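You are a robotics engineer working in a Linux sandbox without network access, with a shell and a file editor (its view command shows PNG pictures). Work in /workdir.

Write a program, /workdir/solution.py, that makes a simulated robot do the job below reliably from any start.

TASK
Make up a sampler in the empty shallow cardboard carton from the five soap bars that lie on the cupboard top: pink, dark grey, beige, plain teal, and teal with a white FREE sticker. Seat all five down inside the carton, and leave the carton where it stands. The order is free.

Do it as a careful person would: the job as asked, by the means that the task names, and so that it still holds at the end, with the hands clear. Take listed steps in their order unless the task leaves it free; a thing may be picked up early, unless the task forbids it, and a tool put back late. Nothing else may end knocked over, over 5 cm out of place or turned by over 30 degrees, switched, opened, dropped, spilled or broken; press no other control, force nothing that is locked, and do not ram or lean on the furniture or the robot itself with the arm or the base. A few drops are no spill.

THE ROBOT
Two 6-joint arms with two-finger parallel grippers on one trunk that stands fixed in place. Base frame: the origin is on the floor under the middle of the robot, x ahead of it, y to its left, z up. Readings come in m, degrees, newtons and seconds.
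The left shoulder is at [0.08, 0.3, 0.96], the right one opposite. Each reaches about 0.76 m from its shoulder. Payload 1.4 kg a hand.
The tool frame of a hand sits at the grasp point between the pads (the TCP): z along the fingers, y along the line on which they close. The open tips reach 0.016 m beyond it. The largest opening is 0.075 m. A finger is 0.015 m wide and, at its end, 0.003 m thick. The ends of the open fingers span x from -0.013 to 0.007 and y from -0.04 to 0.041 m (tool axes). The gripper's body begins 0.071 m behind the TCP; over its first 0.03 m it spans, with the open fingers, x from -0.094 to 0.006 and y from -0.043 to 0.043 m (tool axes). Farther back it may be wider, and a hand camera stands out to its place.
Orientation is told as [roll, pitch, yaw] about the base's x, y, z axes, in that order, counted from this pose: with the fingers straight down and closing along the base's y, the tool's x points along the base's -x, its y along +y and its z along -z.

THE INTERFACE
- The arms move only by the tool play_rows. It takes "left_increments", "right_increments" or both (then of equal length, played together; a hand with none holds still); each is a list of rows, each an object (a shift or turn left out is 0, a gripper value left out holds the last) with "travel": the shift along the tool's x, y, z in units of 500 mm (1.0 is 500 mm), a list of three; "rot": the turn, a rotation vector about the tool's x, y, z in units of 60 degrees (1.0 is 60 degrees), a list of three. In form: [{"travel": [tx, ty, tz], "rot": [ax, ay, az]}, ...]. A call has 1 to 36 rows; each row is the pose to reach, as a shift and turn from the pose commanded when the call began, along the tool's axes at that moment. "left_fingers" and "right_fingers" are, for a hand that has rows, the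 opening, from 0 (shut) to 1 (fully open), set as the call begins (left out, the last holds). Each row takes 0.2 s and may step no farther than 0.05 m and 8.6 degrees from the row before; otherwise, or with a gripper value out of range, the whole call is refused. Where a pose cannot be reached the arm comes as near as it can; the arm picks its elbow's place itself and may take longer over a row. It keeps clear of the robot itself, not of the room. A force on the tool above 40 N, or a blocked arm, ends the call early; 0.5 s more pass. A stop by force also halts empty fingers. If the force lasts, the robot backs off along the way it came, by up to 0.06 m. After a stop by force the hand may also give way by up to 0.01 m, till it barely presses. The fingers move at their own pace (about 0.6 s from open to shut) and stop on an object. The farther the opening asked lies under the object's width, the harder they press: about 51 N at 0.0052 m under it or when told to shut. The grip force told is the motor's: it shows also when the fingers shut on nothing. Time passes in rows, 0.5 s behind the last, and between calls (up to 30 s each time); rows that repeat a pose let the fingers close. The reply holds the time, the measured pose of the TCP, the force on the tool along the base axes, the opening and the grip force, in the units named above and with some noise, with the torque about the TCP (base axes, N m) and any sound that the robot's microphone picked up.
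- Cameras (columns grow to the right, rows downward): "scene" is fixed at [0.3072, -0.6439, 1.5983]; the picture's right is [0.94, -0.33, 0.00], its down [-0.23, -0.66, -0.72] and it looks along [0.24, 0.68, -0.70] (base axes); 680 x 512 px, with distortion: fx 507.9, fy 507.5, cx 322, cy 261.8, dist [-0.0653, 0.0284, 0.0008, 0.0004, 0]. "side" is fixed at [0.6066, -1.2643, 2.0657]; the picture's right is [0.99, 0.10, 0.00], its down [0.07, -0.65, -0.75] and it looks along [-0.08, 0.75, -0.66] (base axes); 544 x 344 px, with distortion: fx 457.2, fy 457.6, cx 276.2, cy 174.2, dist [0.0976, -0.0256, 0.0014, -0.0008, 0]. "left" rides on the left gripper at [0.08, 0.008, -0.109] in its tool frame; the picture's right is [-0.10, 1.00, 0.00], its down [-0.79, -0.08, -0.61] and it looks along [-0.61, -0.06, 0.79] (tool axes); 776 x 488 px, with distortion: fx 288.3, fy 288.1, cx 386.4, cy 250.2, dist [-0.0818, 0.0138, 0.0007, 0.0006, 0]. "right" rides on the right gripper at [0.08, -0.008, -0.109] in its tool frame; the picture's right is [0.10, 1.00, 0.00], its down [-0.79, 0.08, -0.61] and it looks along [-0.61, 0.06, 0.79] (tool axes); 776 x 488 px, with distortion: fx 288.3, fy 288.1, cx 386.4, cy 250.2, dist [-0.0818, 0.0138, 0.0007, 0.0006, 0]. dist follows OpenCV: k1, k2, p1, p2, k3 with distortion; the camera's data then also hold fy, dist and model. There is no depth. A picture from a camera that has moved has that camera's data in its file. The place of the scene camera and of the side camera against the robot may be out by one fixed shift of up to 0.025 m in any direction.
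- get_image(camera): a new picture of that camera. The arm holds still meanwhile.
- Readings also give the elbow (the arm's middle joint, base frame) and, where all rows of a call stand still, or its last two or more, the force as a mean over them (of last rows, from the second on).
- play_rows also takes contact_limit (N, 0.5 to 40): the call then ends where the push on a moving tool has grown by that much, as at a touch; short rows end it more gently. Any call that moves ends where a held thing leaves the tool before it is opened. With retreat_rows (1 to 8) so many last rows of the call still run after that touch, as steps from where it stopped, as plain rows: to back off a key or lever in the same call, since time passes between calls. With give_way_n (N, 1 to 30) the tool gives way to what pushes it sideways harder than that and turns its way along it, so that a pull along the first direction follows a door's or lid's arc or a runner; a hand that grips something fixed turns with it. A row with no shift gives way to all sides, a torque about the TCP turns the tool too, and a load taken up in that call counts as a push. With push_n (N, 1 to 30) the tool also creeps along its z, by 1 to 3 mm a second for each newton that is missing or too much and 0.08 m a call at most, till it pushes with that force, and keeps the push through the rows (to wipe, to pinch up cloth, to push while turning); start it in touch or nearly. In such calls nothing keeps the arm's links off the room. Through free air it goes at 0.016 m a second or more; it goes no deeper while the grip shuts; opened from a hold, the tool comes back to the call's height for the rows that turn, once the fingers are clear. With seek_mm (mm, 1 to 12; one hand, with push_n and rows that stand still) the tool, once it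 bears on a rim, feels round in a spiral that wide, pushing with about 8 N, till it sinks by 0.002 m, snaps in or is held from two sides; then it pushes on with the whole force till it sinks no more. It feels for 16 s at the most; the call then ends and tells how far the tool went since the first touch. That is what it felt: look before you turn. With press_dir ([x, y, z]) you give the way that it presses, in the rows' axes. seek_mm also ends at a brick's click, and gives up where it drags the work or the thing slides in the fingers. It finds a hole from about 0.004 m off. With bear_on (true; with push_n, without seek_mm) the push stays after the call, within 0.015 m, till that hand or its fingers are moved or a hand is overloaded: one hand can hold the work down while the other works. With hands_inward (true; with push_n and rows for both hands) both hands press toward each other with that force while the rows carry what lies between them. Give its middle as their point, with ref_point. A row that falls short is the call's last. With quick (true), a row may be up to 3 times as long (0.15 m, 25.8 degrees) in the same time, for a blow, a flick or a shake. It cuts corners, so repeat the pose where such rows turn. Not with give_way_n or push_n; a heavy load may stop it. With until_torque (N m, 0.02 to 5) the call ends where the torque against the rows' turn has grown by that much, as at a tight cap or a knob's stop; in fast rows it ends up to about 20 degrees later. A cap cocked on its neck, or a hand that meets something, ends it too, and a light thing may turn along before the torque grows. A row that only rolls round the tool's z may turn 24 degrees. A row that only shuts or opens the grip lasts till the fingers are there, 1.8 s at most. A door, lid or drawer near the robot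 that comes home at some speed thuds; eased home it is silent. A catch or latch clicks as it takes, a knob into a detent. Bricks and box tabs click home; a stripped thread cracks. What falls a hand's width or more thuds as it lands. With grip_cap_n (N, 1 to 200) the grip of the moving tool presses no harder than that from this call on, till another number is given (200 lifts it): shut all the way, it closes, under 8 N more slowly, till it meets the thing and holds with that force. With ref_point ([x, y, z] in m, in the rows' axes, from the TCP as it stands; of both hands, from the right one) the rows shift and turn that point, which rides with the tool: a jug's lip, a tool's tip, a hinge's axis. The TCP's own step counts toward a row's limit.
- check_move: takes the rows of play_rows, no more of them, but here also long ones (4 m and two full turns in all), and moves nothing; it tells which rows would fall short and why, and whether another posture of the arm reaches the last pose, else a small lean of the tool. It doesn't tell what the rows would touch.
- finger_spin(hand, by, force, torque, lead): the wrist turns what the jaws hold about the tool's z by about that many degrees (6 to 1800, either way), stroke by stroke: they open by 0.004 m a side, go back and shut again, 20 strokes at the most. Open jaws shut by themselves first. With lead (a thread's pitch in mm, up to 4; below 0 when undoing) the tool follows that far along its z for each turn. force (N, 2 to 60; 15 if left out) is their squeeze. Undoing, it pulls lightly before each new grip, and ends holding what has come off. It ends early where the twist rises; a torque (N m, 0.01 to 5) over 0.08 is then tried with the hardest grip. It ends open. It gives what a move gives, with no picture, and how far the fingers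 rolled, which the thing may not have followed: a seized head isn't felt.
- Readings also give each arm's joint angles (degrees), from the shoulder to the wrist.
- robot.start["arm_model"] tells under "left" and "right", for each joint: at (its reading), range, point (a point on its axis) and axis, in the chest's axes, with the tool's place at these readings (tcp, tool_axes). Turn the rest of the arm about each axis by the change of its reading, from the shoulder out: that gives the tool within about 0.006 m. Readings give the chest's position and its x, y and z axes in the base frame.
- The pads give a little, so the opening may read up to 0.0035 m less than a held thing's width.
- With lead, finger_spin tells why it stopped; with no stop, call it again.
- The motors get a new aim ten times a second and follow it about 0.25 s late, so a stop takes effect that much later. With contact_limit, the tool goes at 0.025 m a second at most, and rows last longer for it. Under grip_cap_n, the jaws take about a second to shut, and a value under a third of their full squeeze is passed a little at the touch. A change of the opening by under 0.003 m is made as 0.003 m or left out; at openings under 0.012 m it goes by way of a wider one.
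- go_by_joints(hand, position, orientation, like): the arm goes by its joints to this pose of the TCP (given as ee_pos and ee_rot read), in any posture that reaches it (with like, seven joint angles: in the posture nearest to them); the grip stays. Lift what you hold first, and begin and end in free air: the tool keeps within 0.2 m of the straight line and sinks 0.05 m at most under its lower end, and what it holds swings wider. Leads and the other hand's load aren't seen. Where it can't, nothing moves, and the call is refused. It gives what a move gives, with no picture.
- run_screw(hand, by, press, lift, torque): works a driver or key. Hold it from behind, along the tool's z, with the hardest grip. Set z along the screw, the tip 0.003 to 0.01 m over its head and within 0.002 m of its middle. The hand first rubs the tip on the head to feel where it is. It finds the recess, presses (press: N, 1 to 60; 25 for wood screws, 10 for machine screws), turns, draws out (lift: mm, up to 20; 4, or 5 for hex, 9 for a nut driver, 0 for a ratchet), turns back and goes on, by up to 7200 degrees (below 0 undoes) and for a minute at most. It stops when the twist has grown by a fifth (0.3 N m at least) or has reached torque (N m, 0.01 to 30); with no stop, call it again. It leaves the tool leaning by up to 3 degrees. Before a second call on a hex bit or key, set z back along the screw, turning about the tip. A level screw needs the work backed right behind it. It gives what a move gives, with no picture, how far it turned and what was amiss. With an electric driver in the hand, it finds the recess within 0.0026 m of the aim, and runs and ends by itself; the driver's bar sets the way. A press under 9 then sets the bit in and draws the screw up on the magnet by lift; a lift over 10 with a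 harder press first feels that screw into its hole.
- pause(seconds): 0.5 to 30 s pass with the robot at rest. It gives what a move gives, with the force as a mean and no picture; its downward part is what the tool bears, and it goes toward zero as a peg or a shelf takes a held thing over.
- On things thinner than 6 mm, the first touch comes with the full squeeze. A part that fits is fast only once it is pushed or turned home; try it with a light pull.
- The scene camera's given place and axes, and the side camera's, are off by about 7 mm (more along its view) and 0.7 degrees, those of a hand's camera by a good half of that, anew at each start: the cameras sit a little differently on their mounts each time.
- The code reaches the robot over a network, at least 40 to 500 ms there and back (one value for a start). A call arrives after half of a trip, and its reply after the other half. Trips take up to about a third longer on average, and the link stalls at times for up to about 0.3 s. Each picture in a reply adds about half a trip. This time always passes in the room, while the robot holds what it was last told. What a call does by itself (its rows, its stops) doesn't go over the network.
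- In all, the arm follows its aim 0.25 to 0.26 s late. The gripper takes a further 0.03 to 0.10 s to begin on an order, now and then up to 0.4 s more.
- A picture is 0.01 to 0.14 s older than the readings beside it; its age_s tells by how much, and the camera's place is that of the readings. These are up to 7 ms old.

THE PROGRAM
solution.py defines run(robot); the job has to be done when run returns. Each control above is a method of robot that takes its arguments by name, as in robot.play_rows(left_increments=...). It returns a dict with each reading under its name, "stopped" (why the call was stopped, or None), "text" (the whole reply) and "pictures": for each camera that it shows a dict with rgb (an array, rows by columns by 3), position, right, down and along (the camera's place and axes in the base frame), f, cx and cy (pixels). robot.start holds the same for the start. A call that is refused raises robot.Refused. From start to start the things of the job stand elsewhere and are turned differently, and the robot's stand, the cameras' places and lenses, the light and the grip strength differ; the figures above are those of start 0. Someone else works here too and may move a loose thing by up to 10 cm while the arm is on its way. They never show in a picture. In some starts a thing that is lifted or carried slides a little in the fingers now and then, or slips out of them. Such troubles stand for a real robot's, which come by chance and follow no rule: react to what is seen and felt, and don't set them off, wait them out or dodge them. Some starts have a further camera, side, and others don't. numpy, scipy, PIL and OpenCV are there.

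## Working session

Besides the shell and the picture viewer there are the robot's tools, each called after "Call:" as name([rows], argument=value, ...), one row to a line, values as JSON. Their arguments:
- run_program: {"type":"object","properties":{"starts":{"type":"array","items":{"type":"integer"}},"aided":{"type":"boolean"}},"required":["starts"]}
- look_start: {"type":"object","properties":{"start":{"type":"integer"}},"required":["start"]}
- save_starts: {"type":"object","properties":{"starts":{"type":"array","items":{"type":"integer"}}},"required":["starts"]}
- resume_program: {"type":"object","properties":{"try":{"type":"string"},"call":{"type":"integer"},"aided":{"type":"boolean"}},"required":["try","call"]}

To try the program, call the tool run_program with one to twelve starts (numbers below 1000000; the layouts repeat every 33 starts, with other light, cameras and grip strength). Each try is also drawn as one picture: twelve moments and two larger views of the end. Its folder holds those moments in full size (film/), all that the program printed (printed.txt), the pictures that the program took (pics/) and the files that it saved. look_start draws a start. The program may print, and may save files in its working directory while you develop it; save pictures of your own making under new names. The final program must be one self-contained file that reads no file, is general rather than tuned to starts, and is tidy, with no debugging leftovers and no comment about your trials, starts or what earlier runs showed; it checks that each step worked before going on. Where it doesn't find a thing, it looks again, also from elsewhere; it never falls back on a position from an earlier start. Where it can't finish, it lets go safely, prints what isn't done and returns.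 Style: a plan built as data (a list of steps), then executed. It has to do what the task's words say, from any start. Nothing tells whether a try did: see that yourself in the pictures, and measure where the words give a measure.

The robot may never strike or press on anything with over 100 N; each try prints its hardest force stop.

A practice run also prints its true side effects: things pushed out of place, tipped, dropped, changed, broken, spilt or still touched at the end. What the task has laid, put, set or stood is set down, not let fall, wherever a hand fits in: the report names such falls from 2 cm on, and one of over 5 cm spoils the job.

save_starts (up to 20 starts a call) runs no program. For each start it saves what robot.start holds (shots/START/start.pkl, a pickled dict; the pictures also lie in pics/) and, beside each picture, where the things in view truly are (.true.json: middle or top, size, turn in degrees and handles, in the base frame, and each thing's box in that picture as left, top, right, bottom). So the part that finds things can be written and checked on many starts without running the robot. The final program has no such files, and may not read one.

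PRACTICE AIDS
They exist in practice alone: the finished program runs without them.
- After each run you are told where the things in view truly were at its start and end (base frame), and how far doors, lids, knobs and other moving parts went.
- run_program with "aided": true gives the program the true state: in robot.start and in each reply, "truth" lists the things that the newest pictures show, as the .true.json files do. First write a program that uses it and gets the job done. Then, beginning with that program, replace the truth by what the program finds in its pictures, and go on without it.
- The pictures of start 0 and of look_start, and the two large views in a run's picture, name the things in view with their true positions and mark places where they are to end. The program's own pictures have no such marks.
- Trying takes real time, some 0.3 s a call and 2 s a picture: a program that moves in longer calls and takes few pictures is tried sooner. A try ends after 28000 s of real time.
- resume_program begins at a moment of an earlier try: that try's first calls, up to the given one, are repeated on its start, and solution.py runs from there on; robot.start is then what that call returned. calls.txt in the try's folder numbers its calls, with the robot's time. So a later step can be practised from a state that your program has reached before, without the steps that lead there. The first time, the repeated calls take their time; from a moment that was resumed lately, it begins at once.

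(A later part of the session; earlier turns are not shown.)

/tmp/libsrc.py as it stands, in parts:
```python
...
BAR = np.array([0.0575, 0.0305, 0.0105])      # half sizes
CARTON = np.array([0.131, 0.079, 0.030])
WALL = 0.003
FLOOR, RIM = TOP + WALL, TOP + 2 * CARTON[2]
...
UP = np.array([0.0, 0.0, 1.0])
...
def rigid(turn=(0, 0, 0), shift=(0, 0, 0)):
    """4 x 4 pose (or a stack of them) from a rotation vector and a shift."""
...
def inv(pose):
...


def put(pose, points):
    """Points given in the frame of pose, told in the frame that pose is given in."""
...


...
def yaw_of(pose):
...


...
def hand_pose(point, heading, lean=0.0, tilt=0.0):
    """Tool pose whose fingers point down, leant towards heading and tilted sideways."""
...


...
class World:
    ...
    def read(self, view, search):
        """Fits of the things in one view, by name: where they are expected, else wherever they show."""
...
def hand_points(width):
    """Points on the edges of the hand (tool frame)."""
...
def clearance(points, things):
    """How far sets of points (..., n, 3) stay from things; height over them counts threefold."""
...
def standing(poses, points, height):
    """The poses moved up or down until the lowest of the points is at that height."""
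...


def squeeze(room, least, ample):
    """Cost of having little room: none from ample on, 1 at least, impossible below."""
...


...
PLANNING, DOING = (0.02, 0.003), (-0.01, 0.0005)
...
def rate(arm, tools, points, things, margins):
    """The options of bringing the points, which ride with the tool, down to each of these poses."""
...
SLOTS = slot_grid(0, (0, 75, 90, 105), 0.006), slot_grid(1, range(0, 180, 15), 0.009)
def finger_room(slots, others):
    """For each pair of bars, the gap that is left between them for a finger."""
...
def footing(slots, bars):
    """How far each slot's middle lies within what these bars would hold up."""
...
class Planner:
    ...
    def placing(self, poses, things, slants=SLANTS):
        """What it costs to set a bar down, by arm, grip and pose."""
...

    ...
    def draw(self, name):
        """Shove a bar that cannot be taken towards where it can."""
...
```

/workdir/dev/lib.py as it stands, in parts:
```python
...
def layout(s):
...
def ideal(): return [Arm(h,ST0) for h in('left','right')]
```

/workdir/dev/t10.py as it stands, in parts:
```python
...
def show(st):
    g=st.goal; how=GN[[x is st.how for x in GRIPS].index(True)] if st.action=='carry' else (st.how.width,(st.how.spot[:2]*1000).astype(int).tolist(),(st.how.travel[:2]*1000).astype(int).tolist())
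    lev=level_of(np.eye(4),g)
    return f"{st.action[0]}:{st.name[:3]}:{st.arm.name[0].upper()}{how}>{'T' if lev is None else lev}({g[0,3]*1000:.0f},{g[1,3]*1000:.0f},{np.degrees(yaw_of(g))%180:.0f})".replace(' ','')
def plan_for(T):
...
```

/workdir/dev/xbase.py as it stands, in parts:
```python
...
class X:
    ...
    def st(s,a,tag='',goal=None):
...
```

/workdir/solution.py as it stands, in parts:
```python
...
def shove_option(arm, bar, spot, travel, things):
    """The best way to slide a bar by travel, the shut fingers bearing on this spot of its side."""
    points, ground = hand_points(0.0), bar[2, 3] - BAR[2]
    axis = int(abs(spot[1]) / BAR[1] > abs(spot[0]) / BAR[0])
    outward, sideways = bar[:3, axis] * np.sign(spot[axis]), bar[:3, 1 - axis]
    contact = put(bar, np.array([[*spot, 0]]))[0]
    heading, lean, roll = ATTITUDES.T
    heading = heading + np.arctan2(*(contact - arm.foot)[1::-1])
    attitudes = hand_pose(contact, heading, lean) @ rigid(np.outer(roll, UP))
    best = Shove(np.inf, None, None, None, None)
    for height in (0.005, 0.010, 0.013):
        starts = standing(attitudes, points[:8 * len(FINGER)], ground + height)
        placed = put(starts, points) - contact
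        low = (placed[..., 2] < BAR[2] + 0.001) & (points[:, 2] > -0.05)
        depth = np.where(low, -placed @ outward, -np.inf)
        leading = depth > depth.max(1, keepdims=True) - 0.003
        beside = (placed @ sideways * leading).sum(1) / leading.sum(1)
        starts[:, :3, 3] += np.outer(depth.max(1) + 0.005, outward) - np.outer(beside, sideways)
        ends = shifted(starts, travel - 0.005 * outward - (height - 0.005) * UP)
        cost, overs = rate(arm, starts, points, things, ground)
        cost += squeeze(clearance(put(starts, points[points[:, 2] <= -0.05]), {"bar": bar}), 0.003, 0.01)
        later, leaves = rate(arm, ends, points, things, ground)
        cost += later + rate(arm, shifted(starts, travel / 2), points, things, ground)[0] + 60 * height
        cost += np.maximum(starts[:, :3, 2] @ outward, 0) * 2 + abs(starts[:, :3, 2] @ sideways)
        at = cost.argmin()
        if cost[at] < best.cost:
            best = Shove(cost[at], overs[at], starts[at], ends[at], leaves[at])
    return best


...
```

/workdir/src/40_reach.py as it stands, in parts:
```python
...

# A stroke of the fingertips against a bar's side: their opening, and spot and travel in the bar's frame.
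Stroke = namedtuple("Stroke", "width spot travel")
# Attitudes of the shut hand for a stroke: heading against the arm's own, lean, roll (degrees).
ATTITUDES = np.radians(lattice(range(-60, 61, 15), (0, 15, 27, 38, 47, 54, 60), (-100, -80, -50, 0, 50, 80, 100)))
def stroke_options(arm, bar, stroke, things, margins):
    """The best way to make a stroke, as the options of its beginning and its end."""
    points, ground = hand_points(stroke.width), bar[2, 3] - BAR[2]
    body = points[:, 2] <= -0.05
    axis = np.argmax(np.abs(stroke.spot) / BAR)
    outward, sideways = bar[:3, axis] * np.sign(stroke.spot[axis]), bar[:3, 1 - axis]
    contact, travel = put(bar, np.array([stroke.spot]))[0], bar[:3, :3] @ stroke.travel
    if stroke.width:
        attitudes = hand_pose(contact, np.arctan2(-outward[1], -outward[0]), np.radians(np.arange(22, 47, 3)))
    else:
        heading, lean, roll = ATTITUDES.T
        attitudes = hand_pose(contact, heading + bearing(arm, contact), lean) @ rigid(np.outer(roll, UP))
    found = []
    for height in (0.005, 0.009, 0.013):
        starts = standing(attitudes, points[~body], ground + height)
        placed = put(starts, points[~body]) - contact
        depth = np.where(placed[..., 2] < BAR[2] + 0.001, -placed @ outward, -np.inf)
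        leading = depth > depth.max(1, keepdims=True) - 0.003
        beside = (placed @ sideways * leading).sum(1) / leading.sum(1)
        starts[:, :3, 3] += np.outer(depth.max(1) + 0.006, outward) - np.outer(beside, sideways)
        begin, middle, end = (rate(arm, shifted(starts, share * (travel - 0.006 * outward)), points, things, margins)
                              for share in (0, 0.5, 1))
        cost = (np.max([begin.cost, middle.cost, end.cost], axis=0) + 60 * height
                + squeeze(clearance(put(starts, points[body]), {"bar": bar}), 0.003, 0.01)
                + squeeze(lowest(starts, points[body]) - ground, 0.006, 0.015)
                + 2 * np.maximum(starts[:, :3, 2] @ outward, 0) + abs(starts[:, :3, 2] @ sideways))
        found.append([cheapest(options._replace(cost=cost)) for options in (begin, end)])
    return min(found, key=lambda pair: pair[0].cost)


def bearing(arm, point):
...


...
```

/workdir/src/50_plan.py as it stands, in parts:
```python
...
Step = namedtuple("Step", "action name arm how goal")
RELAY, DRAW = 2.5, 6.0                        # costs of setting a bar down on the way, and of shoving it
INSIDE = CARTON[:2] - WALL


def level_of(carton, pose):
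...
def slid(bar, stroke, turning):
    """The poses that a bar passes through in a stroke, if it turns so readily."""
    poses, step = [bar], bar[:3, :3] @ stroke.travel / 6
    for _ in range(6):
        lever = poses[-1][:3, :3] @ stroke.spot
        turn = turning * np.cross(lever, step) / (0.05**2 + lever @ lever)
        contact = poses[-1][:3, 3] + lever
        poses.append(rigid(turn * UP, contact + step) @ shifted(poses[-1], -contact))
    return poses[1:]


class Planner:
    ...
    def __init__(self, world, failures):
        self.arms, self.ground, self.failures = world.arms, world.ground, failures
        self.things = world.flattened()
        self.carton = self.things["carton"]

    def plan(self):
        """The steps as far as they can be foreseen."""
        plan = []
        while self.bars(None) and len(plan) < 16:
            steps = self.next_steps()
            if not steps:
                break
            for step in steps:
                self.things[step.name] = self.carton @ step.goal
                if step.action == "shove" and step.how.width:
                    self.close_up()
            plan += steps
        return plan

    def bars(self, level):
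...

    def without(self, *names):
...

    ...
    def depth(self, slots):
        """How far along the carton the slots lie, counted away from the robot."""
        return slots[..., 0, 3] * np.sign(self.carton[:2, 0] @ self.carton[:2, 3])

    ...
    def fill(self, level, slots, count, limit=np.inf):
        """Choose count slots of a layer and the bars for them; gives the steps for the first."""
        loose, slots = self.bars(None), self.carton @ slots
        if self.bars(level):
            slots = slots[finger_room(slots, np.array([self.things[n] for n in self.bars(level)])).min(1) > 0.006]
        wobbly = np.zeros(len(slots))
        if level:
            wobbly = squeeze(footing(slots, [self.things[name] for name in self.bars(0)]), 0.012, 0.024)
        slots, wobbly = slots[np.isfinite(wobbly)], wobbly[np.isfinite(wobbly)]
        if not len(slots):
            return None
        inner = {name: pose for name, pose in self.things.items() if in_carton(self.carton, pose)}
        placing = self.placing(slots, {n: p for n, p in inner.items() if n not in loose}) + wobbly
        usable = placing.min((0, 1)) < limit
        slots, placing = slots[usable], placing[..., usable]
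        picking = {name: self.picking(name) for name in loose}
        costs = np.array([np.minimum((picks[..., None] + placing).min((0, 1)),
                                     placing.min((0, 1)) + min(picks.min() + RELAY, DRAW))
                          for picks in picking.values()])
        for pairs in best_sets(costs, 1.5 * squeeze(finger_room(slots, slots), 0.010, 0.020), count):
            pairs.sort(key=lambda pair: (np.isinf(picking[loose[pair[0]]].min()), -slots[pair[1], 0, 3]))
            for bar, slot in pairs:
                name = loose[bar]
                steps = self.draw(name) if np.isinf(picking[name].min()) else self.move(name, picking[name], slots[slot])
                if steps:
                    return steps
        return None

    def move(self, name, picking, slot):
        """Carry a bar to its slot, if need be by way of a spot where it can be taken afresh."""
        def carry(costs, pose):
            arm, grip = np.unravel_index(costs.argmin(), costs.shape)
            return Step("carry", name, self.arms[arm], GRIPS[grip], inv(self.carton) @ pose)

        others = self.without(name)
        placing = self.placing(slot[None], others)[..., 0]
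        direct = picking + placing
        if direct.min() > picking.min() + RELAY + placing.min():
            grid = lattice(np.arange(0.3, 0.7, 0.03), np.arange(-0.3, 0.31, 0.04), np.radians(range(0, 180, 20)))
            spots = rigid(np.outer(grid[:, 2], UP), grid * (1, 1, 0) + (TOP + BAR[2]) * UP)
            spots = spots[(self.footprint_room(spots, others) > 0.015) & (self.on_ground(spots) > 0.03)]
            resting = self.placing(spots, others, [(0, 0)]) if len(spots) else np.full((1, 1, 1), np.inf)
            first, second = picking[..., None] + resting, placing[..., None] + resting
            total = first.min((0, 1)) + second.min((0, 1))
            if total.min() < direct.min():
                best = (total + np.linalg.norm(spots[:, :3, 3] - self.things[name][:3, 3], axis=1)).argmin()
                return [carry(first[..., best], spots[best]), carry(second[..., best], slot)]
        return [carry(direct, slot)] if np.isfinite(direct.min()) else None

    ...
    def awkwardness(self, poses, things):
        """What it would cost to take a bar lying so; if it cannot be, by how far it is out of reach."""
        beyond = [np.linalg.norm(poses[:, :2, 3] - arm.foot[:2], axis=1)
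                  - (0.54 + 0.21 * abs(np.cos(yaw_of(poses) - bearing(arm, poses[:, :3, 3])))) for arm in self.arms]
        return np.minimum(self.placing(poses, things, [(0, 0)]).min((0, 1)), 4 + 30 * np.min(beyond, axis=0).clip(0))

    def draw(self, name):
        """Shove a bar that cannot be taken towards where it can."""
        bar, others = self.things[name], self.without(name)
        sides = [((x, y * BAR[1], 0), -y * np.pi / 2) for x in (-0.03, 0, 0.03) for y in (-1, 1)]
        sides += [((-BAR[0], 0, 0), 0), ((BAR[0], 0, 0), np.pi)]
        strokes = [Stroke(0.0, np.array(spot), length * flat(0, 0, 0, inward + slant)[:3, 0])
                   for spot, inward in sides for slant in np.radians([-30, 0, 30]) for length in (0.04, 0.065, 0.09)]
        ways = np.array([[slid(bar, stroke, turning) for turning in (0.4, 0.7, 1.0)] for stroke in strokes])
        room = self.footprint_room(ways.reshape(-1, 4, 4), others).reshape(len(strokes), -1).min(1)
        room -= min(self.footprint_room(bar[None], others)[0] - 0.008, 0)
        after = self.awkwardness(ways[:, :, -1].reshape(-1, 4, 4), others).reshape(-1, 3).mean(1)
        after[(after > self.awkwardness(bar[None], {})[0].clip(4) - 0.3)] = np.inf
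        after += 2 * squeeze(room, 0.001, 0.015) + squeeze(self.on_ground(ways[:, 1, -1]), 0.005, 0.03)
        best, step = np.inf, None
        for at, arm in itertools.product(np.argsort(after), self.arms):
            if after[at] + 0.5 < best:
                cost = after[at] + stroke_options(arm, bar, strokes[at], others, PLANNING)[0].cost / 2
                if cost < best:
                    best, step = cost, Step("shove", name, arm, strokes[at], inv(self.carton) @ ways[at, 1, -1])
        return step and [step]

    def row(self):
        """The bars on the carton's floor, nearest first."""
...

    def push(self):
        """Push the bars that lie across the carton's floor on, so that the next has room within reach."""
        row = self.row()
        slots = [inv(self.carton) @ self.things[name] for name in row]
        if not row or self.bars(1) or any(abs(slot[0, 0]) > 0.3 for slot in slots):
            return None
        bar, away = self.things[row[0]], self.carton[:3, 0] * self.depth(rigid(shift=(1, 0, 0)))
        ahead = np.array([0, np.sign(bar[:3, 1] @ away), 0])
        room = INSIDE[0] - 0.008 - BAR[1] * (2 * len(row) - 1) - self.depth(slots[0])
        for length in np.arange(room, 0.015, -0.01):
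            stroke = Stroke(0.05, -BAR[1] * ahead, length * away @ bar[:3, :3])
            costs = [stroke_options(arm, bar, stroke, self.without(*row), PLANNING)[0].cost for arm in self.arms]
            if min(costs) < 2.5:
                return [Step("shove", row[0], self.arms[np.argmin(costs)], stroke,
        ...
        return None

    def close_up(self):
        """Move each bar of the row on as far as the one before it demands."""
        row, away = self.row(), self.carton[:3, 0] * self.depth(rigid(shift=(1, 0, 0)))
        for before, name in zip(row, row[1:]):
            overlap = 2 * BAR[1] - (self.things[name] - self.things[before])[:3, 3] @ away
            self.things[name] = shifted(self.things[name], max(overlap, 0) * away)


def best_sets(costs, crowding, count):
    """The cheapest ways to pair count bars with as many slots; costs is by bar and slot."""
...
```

```bash
cd /workdir/dev; cat > t11.py <<'E'
from t10 import *
for s in (0,17):
    T=layout(s); c=T['carton']; arms=ideal()
    for a in arms:
        print(s,a.name)
        for x in (-.09,-.08,-.07,-.06,-.05,-.04,-.02,0,.01,.03,.06):
            pts=hand_points(.05); tools=standing(hand_pose(put(c,np.array([[x,0,0]]))[0],yaw_of(c),np.radians(np.arange(16,47,3))),pts[pts[:,2]>-.05],FLOOR+.011)
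            print('  %5.2f'%x,rate(a,tools,pts,{'carton':c},PLANNING).cost, np.round(clearance(put(tools,pts),{'carton':c})*1000).astype(int))
E
python3 t11.py | cut -c1-150
```

```text
0 left
  -0.09 [ inf  inf  inf  inf  inf  inf  inf  inf 1.43  inf  inf] [22 19 17 15 13 11 10  6  4  1  0]
  -0.08 [ inf  inf  inf  inf  inf  inf  inf  inf  inf 0.01 0.81] [30 28 26 25 21 19 18 14 13 11  6]
  -0.07 [ inf  inf  inf  inf  inf  inf  inf  inf  inf 0.44 0.  ] [33 32 32 32 30 28 26 24 19 17 14]
  -0.06 [ inf  inf  inf  inf  inf  inf  inf  inf  inf  inf 0.14] [33 32 32 32 31 31 31 29 27 25 21]
  -0.05 [inf inf inf inf inf inf inf inf inf inf inf] [33 32 32 32 31 31 31 29 27 27 27]
  -0.04 [inf inf inf inf inf inf inf inf inf inf inf] [33 32 32 32 31 31 31 29 27 27 27]
  -0.02 [inf inf inf inf inf inf inf inf inf inf inf] [33 32 32 32 31 31 28 16 12 13 15]
   0.00 [inf inf inf inf inf inf inf inf inf inf inf] [33 32 32 32 31 19  9  9 -1 -1  0]
   0.01 [inf inf inf inf inf inf inf inf inf inf inf] [33 32 32 32 31 19  4 -1  0  1  1]
   0.03 [inf inf inf inf inf inf inf inf inf inf inf] [33 32 32 32 31 19 13  7  4  3  3]
   0.06 [inf inf inf inf inf inf inf inf inf inf inf] [33 32 32 32 31 31 31 29 22 18 17]
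0 right
  -0.09 [inf inf inf inf inf inf inf 0.9 1.3 inf inf] [22 19 17 15 13 11 10  6  4  1  0]
  -0.08 [ inf  inf  inf  inf  inf  inf  inf  inf 0.05 0.   0.81] [30 28 26 25 21 19 18 14 13 11  6]
  -0.07 [inf inf inf inf inf inf inf inf inf  0.  0.] [33 32 32 32 30 28 26 24 19 17 14]
  -0.06 [ inf  inf  inf  inf  inf  inf  inf  inf  inf 0.46 0.  ] [33 32 32 32 31 31 31 29 27 25 21]
  -0.05 [ inf  inf  inf  inf  inf  inf  inf  inf  inf  inf 0.18] [33 32 32 32 31 31 31 29 27 27 27]
  -0.04 [inf inf inf inf inf inf inf inf inf inf inf] [33 32 32 32 31 31 31 29 27 27 27]
  -0.02 [inf inf inf inf inf inf inf inf inf inf inf] [33 32 32 32 31 31 28 16 12 13 15]
   0.00 [inf inf inf inf inf inf inf inf inf inf inf] [33 32 32 32 31 19  9  9 -1 -1  0]
   0.01 [inf inf inf inf inf inf inf inf inf inf inf] [33 32 32 32 31 19  4 -1  0  1  1]
   0.03 [inf inf inf inf inf inf inf inf inf inf inf] [33 32 32 32 31 19 13  7  4  3  3]
   0.06 [inf inf inf inf inf inf inf inf inf inf inf] [33 32 32 32 31 31 31 29 22 18 17]
17 left
  -0.09 [inf inf inf inf inf inf inf inf inf inf inf] [22 19 17 15 13 11 10  6  4  1  0]
  -0.08 [inf inf inf inf inf inf inf inf inf inf inf] [30 28 26 25 21 19 18 14 13 11  6]
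  -0.07 [inf inf inf inf inf inf inf inf inf inf inf] [33 32 32 32 30 28 26 24 19 17 14]
  -0.06 [inf inf inf inf inf inf inf inf inf inf inf] [33 32 32 32 31 31 31 29 27 25 21]
  -0.05 [inf inf inf inf inf inf inf inf inf inf inf] [33 32 32 32 31 31 31 29 27 27 27]
  -0.04 [inf inf inf inf inf inf inf inf inf inf inf] [33 32 32 32 31 31 31 29 27 27 27]
  -0.02 [inf inf inf inf inf inf inf inf inf inf inf] [33 32 32 32 31 31 28 16 12 13 15]
   0.00 [inf inf inf inf inf inf inf inf inf inf inf] [33 32 32 32 31 19  9  9 -1 -1  0]
   0.01 [inf inf inf inf inf inf inf inf inf inf inf] [33 32 32 32 31 19  4 -1  0  1  1]
   0.03 [inf inf inf inf inf inf inf inf inf inf inf] [33 32 32 32 31 19 13  7  4  3  3]
   0.06 [inf inf inf inf inf inf inf inf inf inf inf] [33 32 32 32 31 31 31 29 22 18 17]
17 right
  -0.09 [inf inf inf inf inf inf inf inf inf inf inf] [22 19 17 15 13 11 10  6  4  1  0]
  -0.08 [inf inf inf inf inf inf inf inf inf inf inf] [30 28 26 25 21 19 18 14 13 11  6]
  -0.07 [inf inf inf inf inf inf inf inf inf inf inf] [33 32 32 32 30 28 26 24 19 17 14]
  -0.06 [inf inf inf inf inf inf inf inf inf inf inf] [33 32 32 32 31 31 31 29 27 25 21]
  -0.05 [inf inf inf inf inf inf inf inf inf inf inf] [33 32 32 32 31 31 31 29 27 27 27]
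  -0.04 [inf inf inf inf inf inf inf inf inf inf inf] [33 32 32 32 31 31 31 29 27 27 27]
  -0.02 [inf inf inf inf inf inf inf inf inf inf inf] [33 32 32 32 31 31 28 16 12 13 15]
   0.00 [inf inf inf inf inf inf inf inf inf inf inf] [33 32 32 32 31 19  9  9 -1 -1  0]
   0.01 [inf inf inf inf inf inf inf inf inf inf inf] [33 32 32 32 31 19  4 -1  0  1  1]
   0.03 [inf inf inf inf inf inf inf inf inf inf inf] [33 32 32 32 31 19 13  7  4  3  3]
   0.06 [inf inf inf inf inf inf inf inf inf inf inf] [33 32 32 32 31 31 31 29 22 18 17]
```

```bash
cd /workdir; python3 - <<'E'
p='src/40_reach.py'; s=open(p).read()
s=s.replace('''# A stroke of the fingertips against a bar's side: their opening, and spot and travel in the bar's frame.
Stroke = namedtuple("Stroke", "width spot travel")''','''# A stroke of the shut fingers against a bar's side: the spot and its travel, in the bar's frame.
Stroke = namedtuple("Stroke", "spot travel")''')
s=s.replace("hand_points(stroke.width), bar","hand_points(0.0), bar")
s=s.replace('''    if stroke.width:
        attitudes = hand_pose(contact, np.arctan2(-outward[1], -outward[0]), np.radians(np.arange(22, 47, 3)))
    else:
        heading, lean, roll = ATTITUDES.T
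        attitudes = hand_pose(contact, heading + bearing(arm, contact), lean) @ rigid(np.outer(roll, UP))
''','''    heading, lean, roll = ATTITUDES.T
    attitudes = hand_pose(contact, heading + bearing(arm, contact), lean) @ rigid(np.outer(roll, UP))
''')
open(p,'w').write(s)
p='src/50_plan.py'; s=open(p).read()
s=s.replace('if step.action == "shove" and step.how.width:','if step.action == "shove" and step.name in self.bars(0):')
s=s.replace("Stroke(0.0, np.array","Stroke(np.array")
s=s.replace("(0.54 + 0.21","(0.48 + 0.21")
s=s.replace("(0.05**2 + lever @ lever)","(TURNING_RADIUS**2 + lever @ lever)")
s=s.replace("INSIDE = CARTON[:2] - WALL\n","INSIDE = CARTON[:2] - WALL\nTURNING_RADIUS = 0.055                        # how far from its middle friction holds a sliding bar\n")
s=s.replace("for turning in (0.4, 0.7, 1.0)]","for turning in (0.5, 0.8, 1.1)]")
a=s.index("        bar, away = self.things[row[0]]"); b=s.index("    def close_up")
s=s[:a]+'''        bar = self.things[row[0]]
        ahead = self.away @ bar[:3, :3]
        skew = np.arctan(-ahead[0] / ahead[1])
        span = 2 * (abs(ahead) @ BAR) if abs(skew) > 0.15 else 2 * BAR[1] + 0.004
        room = INSIDE[0] - 0.006 - span / 2 - 2 * BAR[1] * (len(row) - 1) - self.depth(slots[0])
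        best, step = 0.0, None
        for length, arm in itertools.product(np.arange(room, 0.012, -0.01), self.arms):
            if 60 * length > best:
                aside = np.clip(skew * (TURNING_RADIUS**2 + BAR[1]**2) / length, -0.025, 0.025)
                stroke = Stroke(np.sign(ahead[1]) * np.array([aside, -BAR[1], 0]), length * ahead)
                gain = 60 * length - stroke_options(arm, bar, stroke, self.without(*row), PLANNING)[0].cost + 2
                if gain > best:
                    best, step = gain, Step("shove", row[0], arm, stroke, inv(self.carton) @ slid(bar, stroke, 1)[-1])
        return step and [step]

'''+s[b:]
s=s.replace("if 60 * length > best:","if 60 * length + 1.5 > best:")
s=s.replace('''        row, away = self.row(), self.carton[:3, 0] * self.depth(rigid(shift=(1, 0, 0)))
''','''        row = self.row()
''').replace("[:3, 3] @ away\n","[:3, 3] @ self.away\n").replace("max(overlap, 0) * away","max(overlap, 0) * self.away")
s=s.replace('''        self.carton = self.things["carton"]
''','''        self.carton = self.things["carton"]
        self.away = self.carton[:3, 0] * np.sign(self.carton[:2, 0] @ self.carton[:2, 3])
''')
s=s.replace("return slots[..., 0, 3] * np.sign(self.carton[:2, 0] @ self.carton[:2, 3])","return slots[..., 0, 3] * (self.carton[:3, 0] @ self.away)")
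open(p,'w').write(s)
p='dev/t10.py'; s=open(p).read()
s=s.replace("(st.how.width,(st","((st")
open(p,'w').write(s)
E
cd dev; export OMP_NUM_THREADS=1 OPENBLAS_NUM_THREADS=1; timeout 560 python3 t10.py 0 3 > /tmp/a.txt 2>&1 & timeout 560 python3 t10.py 17 4 > /tmp/b.txt 2>&1; wait; cat /tmp/a.txt /tmp/b.txt
```

```text
0 8s LEFT ['plain teal'] c:pin:L(46,0)>0(-41,0,90) s:pin:L([0,30],[0,-40])>0(-1,-0,90) s:pin:L([0,30],[0,-30])>0(29,0,90) s:pin:L([0,30],[0,-50])>0(79,0,90) c:bei:L(46,0)>0(-41,0,90) s:bei:L([0,30],[0,-39])>0(-2,0,90) s:bei:L([0,30],[0,-30])>0(28,0,90) c:sti:R(46,0)>0(-66,-12,0) c:dar:R(37,0)>T(-181,-135,112) c:dar:L(46,0)>1(-60,-0,120)
3 9s ok c:pin:L(46,0)>0(-53,-7,90) s:pin:L([0,30],[0,-42])>0(-10,-7,90) s:pin:R([0,30],[0,-89])>0(79,-7,90) c:bei:L(46,0)>0(6,0,90) c:dar:R(37,0)>T(-119,147,10) c:dar:L(46,35)>0(-70,-0,90) c:sti:R(46,0)>1(-60,-0,60) s:pla:L([-30,30],[0,-65])>T(23,200,113) c:pla:L(46,35)>1(60,-0,120)
17 7s ok c:dar:R(46,0)>0(-47,-0,90) s:dar:R([0,30],[0,-66])>0(20,0,90) s:dar:R([0,30],[0,-29])>0(49,0,90) s:dar:R([0,30],[0,-29])>0(79,0,90) c:sti:R(46,0)>0(-47,-0,90) s:sti:R([0,30],[0,-65])>0(18,-0,90) c:pin:L(37,0)>T(-243,53,20) c:pin:R(46,18)>0(-58,7,90) c:pla:L(46,35)>T(-215,63,20) c:pla:R(46,35)>1(34,-0,60) c:bei:L(37,0)>T(-242,139,40) c:bei:R(46,0)>1(-60,-0,60)
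4 7s ok c:pin:R(46,18)>0(-74,0,75) c:dar:R(37,0)>0(0,-0,75) s:dar:L([25,-30],[-4,16])>0(-16,-2,79) c:sti:R(37,0)>0(64,-7,90) s:bei:L([57,0],[-77,44])>T(106,-250,128) c:bei:L(46,0)>1(52,-9,165) s:pla:L([-30,30],[-44,-77])>T(28,-219,145) c:pla:L(46,0)>T(134,-174,35) c:pla:R(46,35)>1(-62,0,75)
```

```bash
cd /workdir/dev; cat > t11.py <<'E'
from t10 import *
P,plan,t=plan_for(layout(0))
print({n:(p[:3,3],np.degrees(yaw_of(p))) for n,p in P.things.items()})
print(P.draw('plain teal'))
s=P.carton@SLOTS[1]; f=footing(s,[P.things[n] for n in P.bars(0)]); r=finger_room(s,np.array([P.things[n] for n in P.bars(1)])).min(1)
m=(f>.012)&(r>.006); print(m.sum()); c=P.placing(s[m],P.without('plain teal')).min((0,1)); print(np.sort(c)[:10])
E
python3 t11.py | cut -c1-600
```

```text
{'dark grey': (array([0.61, 0.01, 0.89]), np.float64(127.99999999999997)), 'pink': (array([0.76, 0.03, 0.87]), np.float64(98.0)), 'beige': (array([0.7 , 0.02, 0.87]), np.float64(98.0)), 'plain teal': (array([0.73, 0.28, 0.87]), np.float64(-88.0)), 'carton': (array([0.67, 0.02, 0.89]), np.float64(8.0)), 'stickered teal': (array([ 0.61, -0.  ,  0.87]), np.float64(8.0))}
[Step(action='shove', name='plain teal', arm=<lib.Arm object at 0x7fd35854fb60>, how=Stroke(spot=array([-0.03,  0.03,  0.  ]), travel=array([ 0.  , -0.09, -0.  ])), goal=array([[ 0.4 ,  0.91,  0.  ,  0.02],
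       [-0.91,  0.4 ,  0.  ,  0.24],
       [ 0.  ,  0.  ,  1.  , -0.02],
       [ 0.  ,  0.  ,  0.  ,  1.  ]]))]
111
[inf inf inf inf inf inf inf inf inf inf]
```

```bash
cd /workdir; python3 - <<'E'
p='src/50_plan.py'; s=open(p).read()
a=s.index("        inner = {name: pose for name, pose in self.things.items() if in_carton"); b=s.index("    def move(self")
s=s[:a]+'''        fixed = self.without(*loose)
        placing = self.placing(slots, fixed) + wobbly
        usable = placing.min((0, 1)) < limit
        slots, placing = slots[usable], placing[..., usable]
        picking, costs = [self.picking(name) for name in loose], []
        for name, picks in zip(loose, picking):
            picks = picks[..., None]
            if np.isinf(picks.min()):           # to be drawn to the arm of its side, and best left till last
                own = np.array([[[arm.side * self.things[name][1, 3] >= 0]] for arm in self.arms])
                picks = np.where(own, DRAW + 10 * slots[:, 0, 3], np.inf)
            costs.append(np.minimum((picks + placing).min((0, 1)), picks.min((0, 1)) + RELAY + placing.min((0, 1))))
        for pairs in best_sets(np.array(costs), 1.5 * squeeze(finger_room(slots, slots), 0.010, 0.020), count):
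            bars, chosen = zip(*sorted(pairs, key=lambda pair: -slots[pair[1], 0, 3]))
            chosen = slots[list(chosen)]
            if all(self.placing(chosen[[k]], {**fixed, **dict(enumerate(chosen[:k]))}).min() < limit + 0.5
                   for k in range(1, count)):
                name, picks = loose[bars[0]], picking[bars[0]]
                steps = self.draw(name) if np.isinf(picks.min()) else self.move(name, picks, chosen[0])
                if steps:
                    return steps
        return None

'''+s[b:]
s=s.replace("len(plan) < 16","len(plan) < 24")
open(p,'w').write(s)
E
cd dev; export OMP_NUM_THREADS=1 OPENBLAS_NUM_THREADS=1; timeout 560 python3 t10.py 0 3 19 15 > /tmp/a.txt 2>&1 & timeout 560 python3 t10.py 17 4 16 2 > /tmp/b.txt 2>&1; wait; cat /tmp/a.txt /tmp/b.txt
```

```text
0 9s ok c:pin:L(46,0)>0(-41,0,90) s:pin:L([0,30],[0,-40])>0(-1,-0,90) s:pin:L([0,30],[0,-30])>0(29,0,90) s:pin:L([0,30],[0,-50])>0(79,0,90) c:bei:L(46,0)>0(-41,0,90) s:bei:L([0,30],[0,-39])>0(-2,0,90) s:bei:L([0,30],[0,-30])>0(28,0,90) c:sti:R(46,0)>0(-66,-12,0) c:dar:R(0,0)>T(-186,-175,112) c:dar:L(46,35)>1(26,0,120) s:pla:L([-30,30],[0,-90])>T(20,245,114) c:pla:L(46,35)>1(-60,-0,120)
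3 10s ok c:pin:L(46,0)>0(-53,-7,90) s:pin:L([0,30],[0,-42])>0(-10,-7,90) s:pin:R([0,30],[0,-89])>0(79,-7,90) c:bei:L(46,0)>0(6,0,90) c:dar:R(37,0)>T(-119,147,10) c:dar:L(46,35)>0(-70,-0,90) c:sti:R(46,0)>1(57,-8,180) s:pla:L([-30,30],[0,-65])>T(23,200,113) c:pla:L(46,0)>1(-62,-0,105)
19 18s ok c:pin:L(37,0)>0(-82,7,90) c:bei:L(37,0)>0(0,0,90) s:dar:R([-30,30],[-32,-56])>T(252,113,17) c:dar:R(14,0)>0(82,0,90) s:sti:R([-57,0],[56,-32])>T(208,37,103) c:sti:R(37,0)>1(-62,0,75) s:pla:L([30,30],[44,-77])>T(-295,197,106) c:pla:L(37,0)>1(48,-8,0)
15 9s ok c:bei:L(37,0)>0(74,-0,105) c:pin:L(37,0)>0(0,0,105) c:dar:R(26,35)>0(-74,0,105) c:sti:R(46,18)>1(27,0,75) s:pla:L([30,30],[32,-56])>T(55,188,18) c:pla:L(37,0)>1(-65,7,90)
17 7s ok c:dar:R(46,0)>0(-47,-0,90) s:dar:R([0,30],[0,-66])>0(20,0,90) s:dar:R([0,30],[0,-29])>0(49,0,90) s:dar:R([0,30],[0,-29])>0(79,0,90) c:sti:R(46,0)>0(-47,-0,90) s:sti:R([0,30],[0,-65])>0(18,-0,90) c:pin:L(37,0)>T(-243,53,20) c:pin:R(46,18)>0(-58,7,90) c:pla:L(46,35)>T(-215,63,20) c:pla:R(46,35)>1(34,-0,60) c:bei:L(37,0)>T(-242,139,40) c:bei:R(46,0)>1(-60,-0,60)
4 11s ok c:pin:R(46,0)>0(47,-7,90) s:pin:R([0,-30],[0,96])>0(-49,-7,90) s:pin:R([0,-30],[0,40])>0(-90,-7,90) c:sti:R(46,0)>0(-18,0,90) c:dar:R(37,0)>0(64,0,90) s:pla:L([-30,30],[0,-90])>T(30,-172,139) c:pla:L(46,35)>T(134,-174,35) c:pla:R(46,35)>1(-62,0,75) s:bei:L([57,0],[-77,44])>T(106,-250,128) c:bei:L(46,0)>1(47,-8,0)
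16 6s ok c:dar:R(46,18)>0(-53,0,90) s:dar:R([0,30],[0,-142])>0(89,0,90) c:pin:L(46,0)>0(6,0,90) c:sti:R(46,0)>0(-76,0,90) c:pla:L(46,18)>1(34,0,60) c:bei:L(37,0)>1(-60,0,60)
2 14s ok c:bei:L(37,0)>0(0,7,90) c:dar:R(14,0)>0(82,-7,90) c:pin:L(26,0)>0(-82,-7,90) s:pla:L([0,-30],[-44,77])>T(-189,139,130) c:sti:R(0,0)>1(52,9,15) c:pla:L(37,18)>1(-62,0,105)
```

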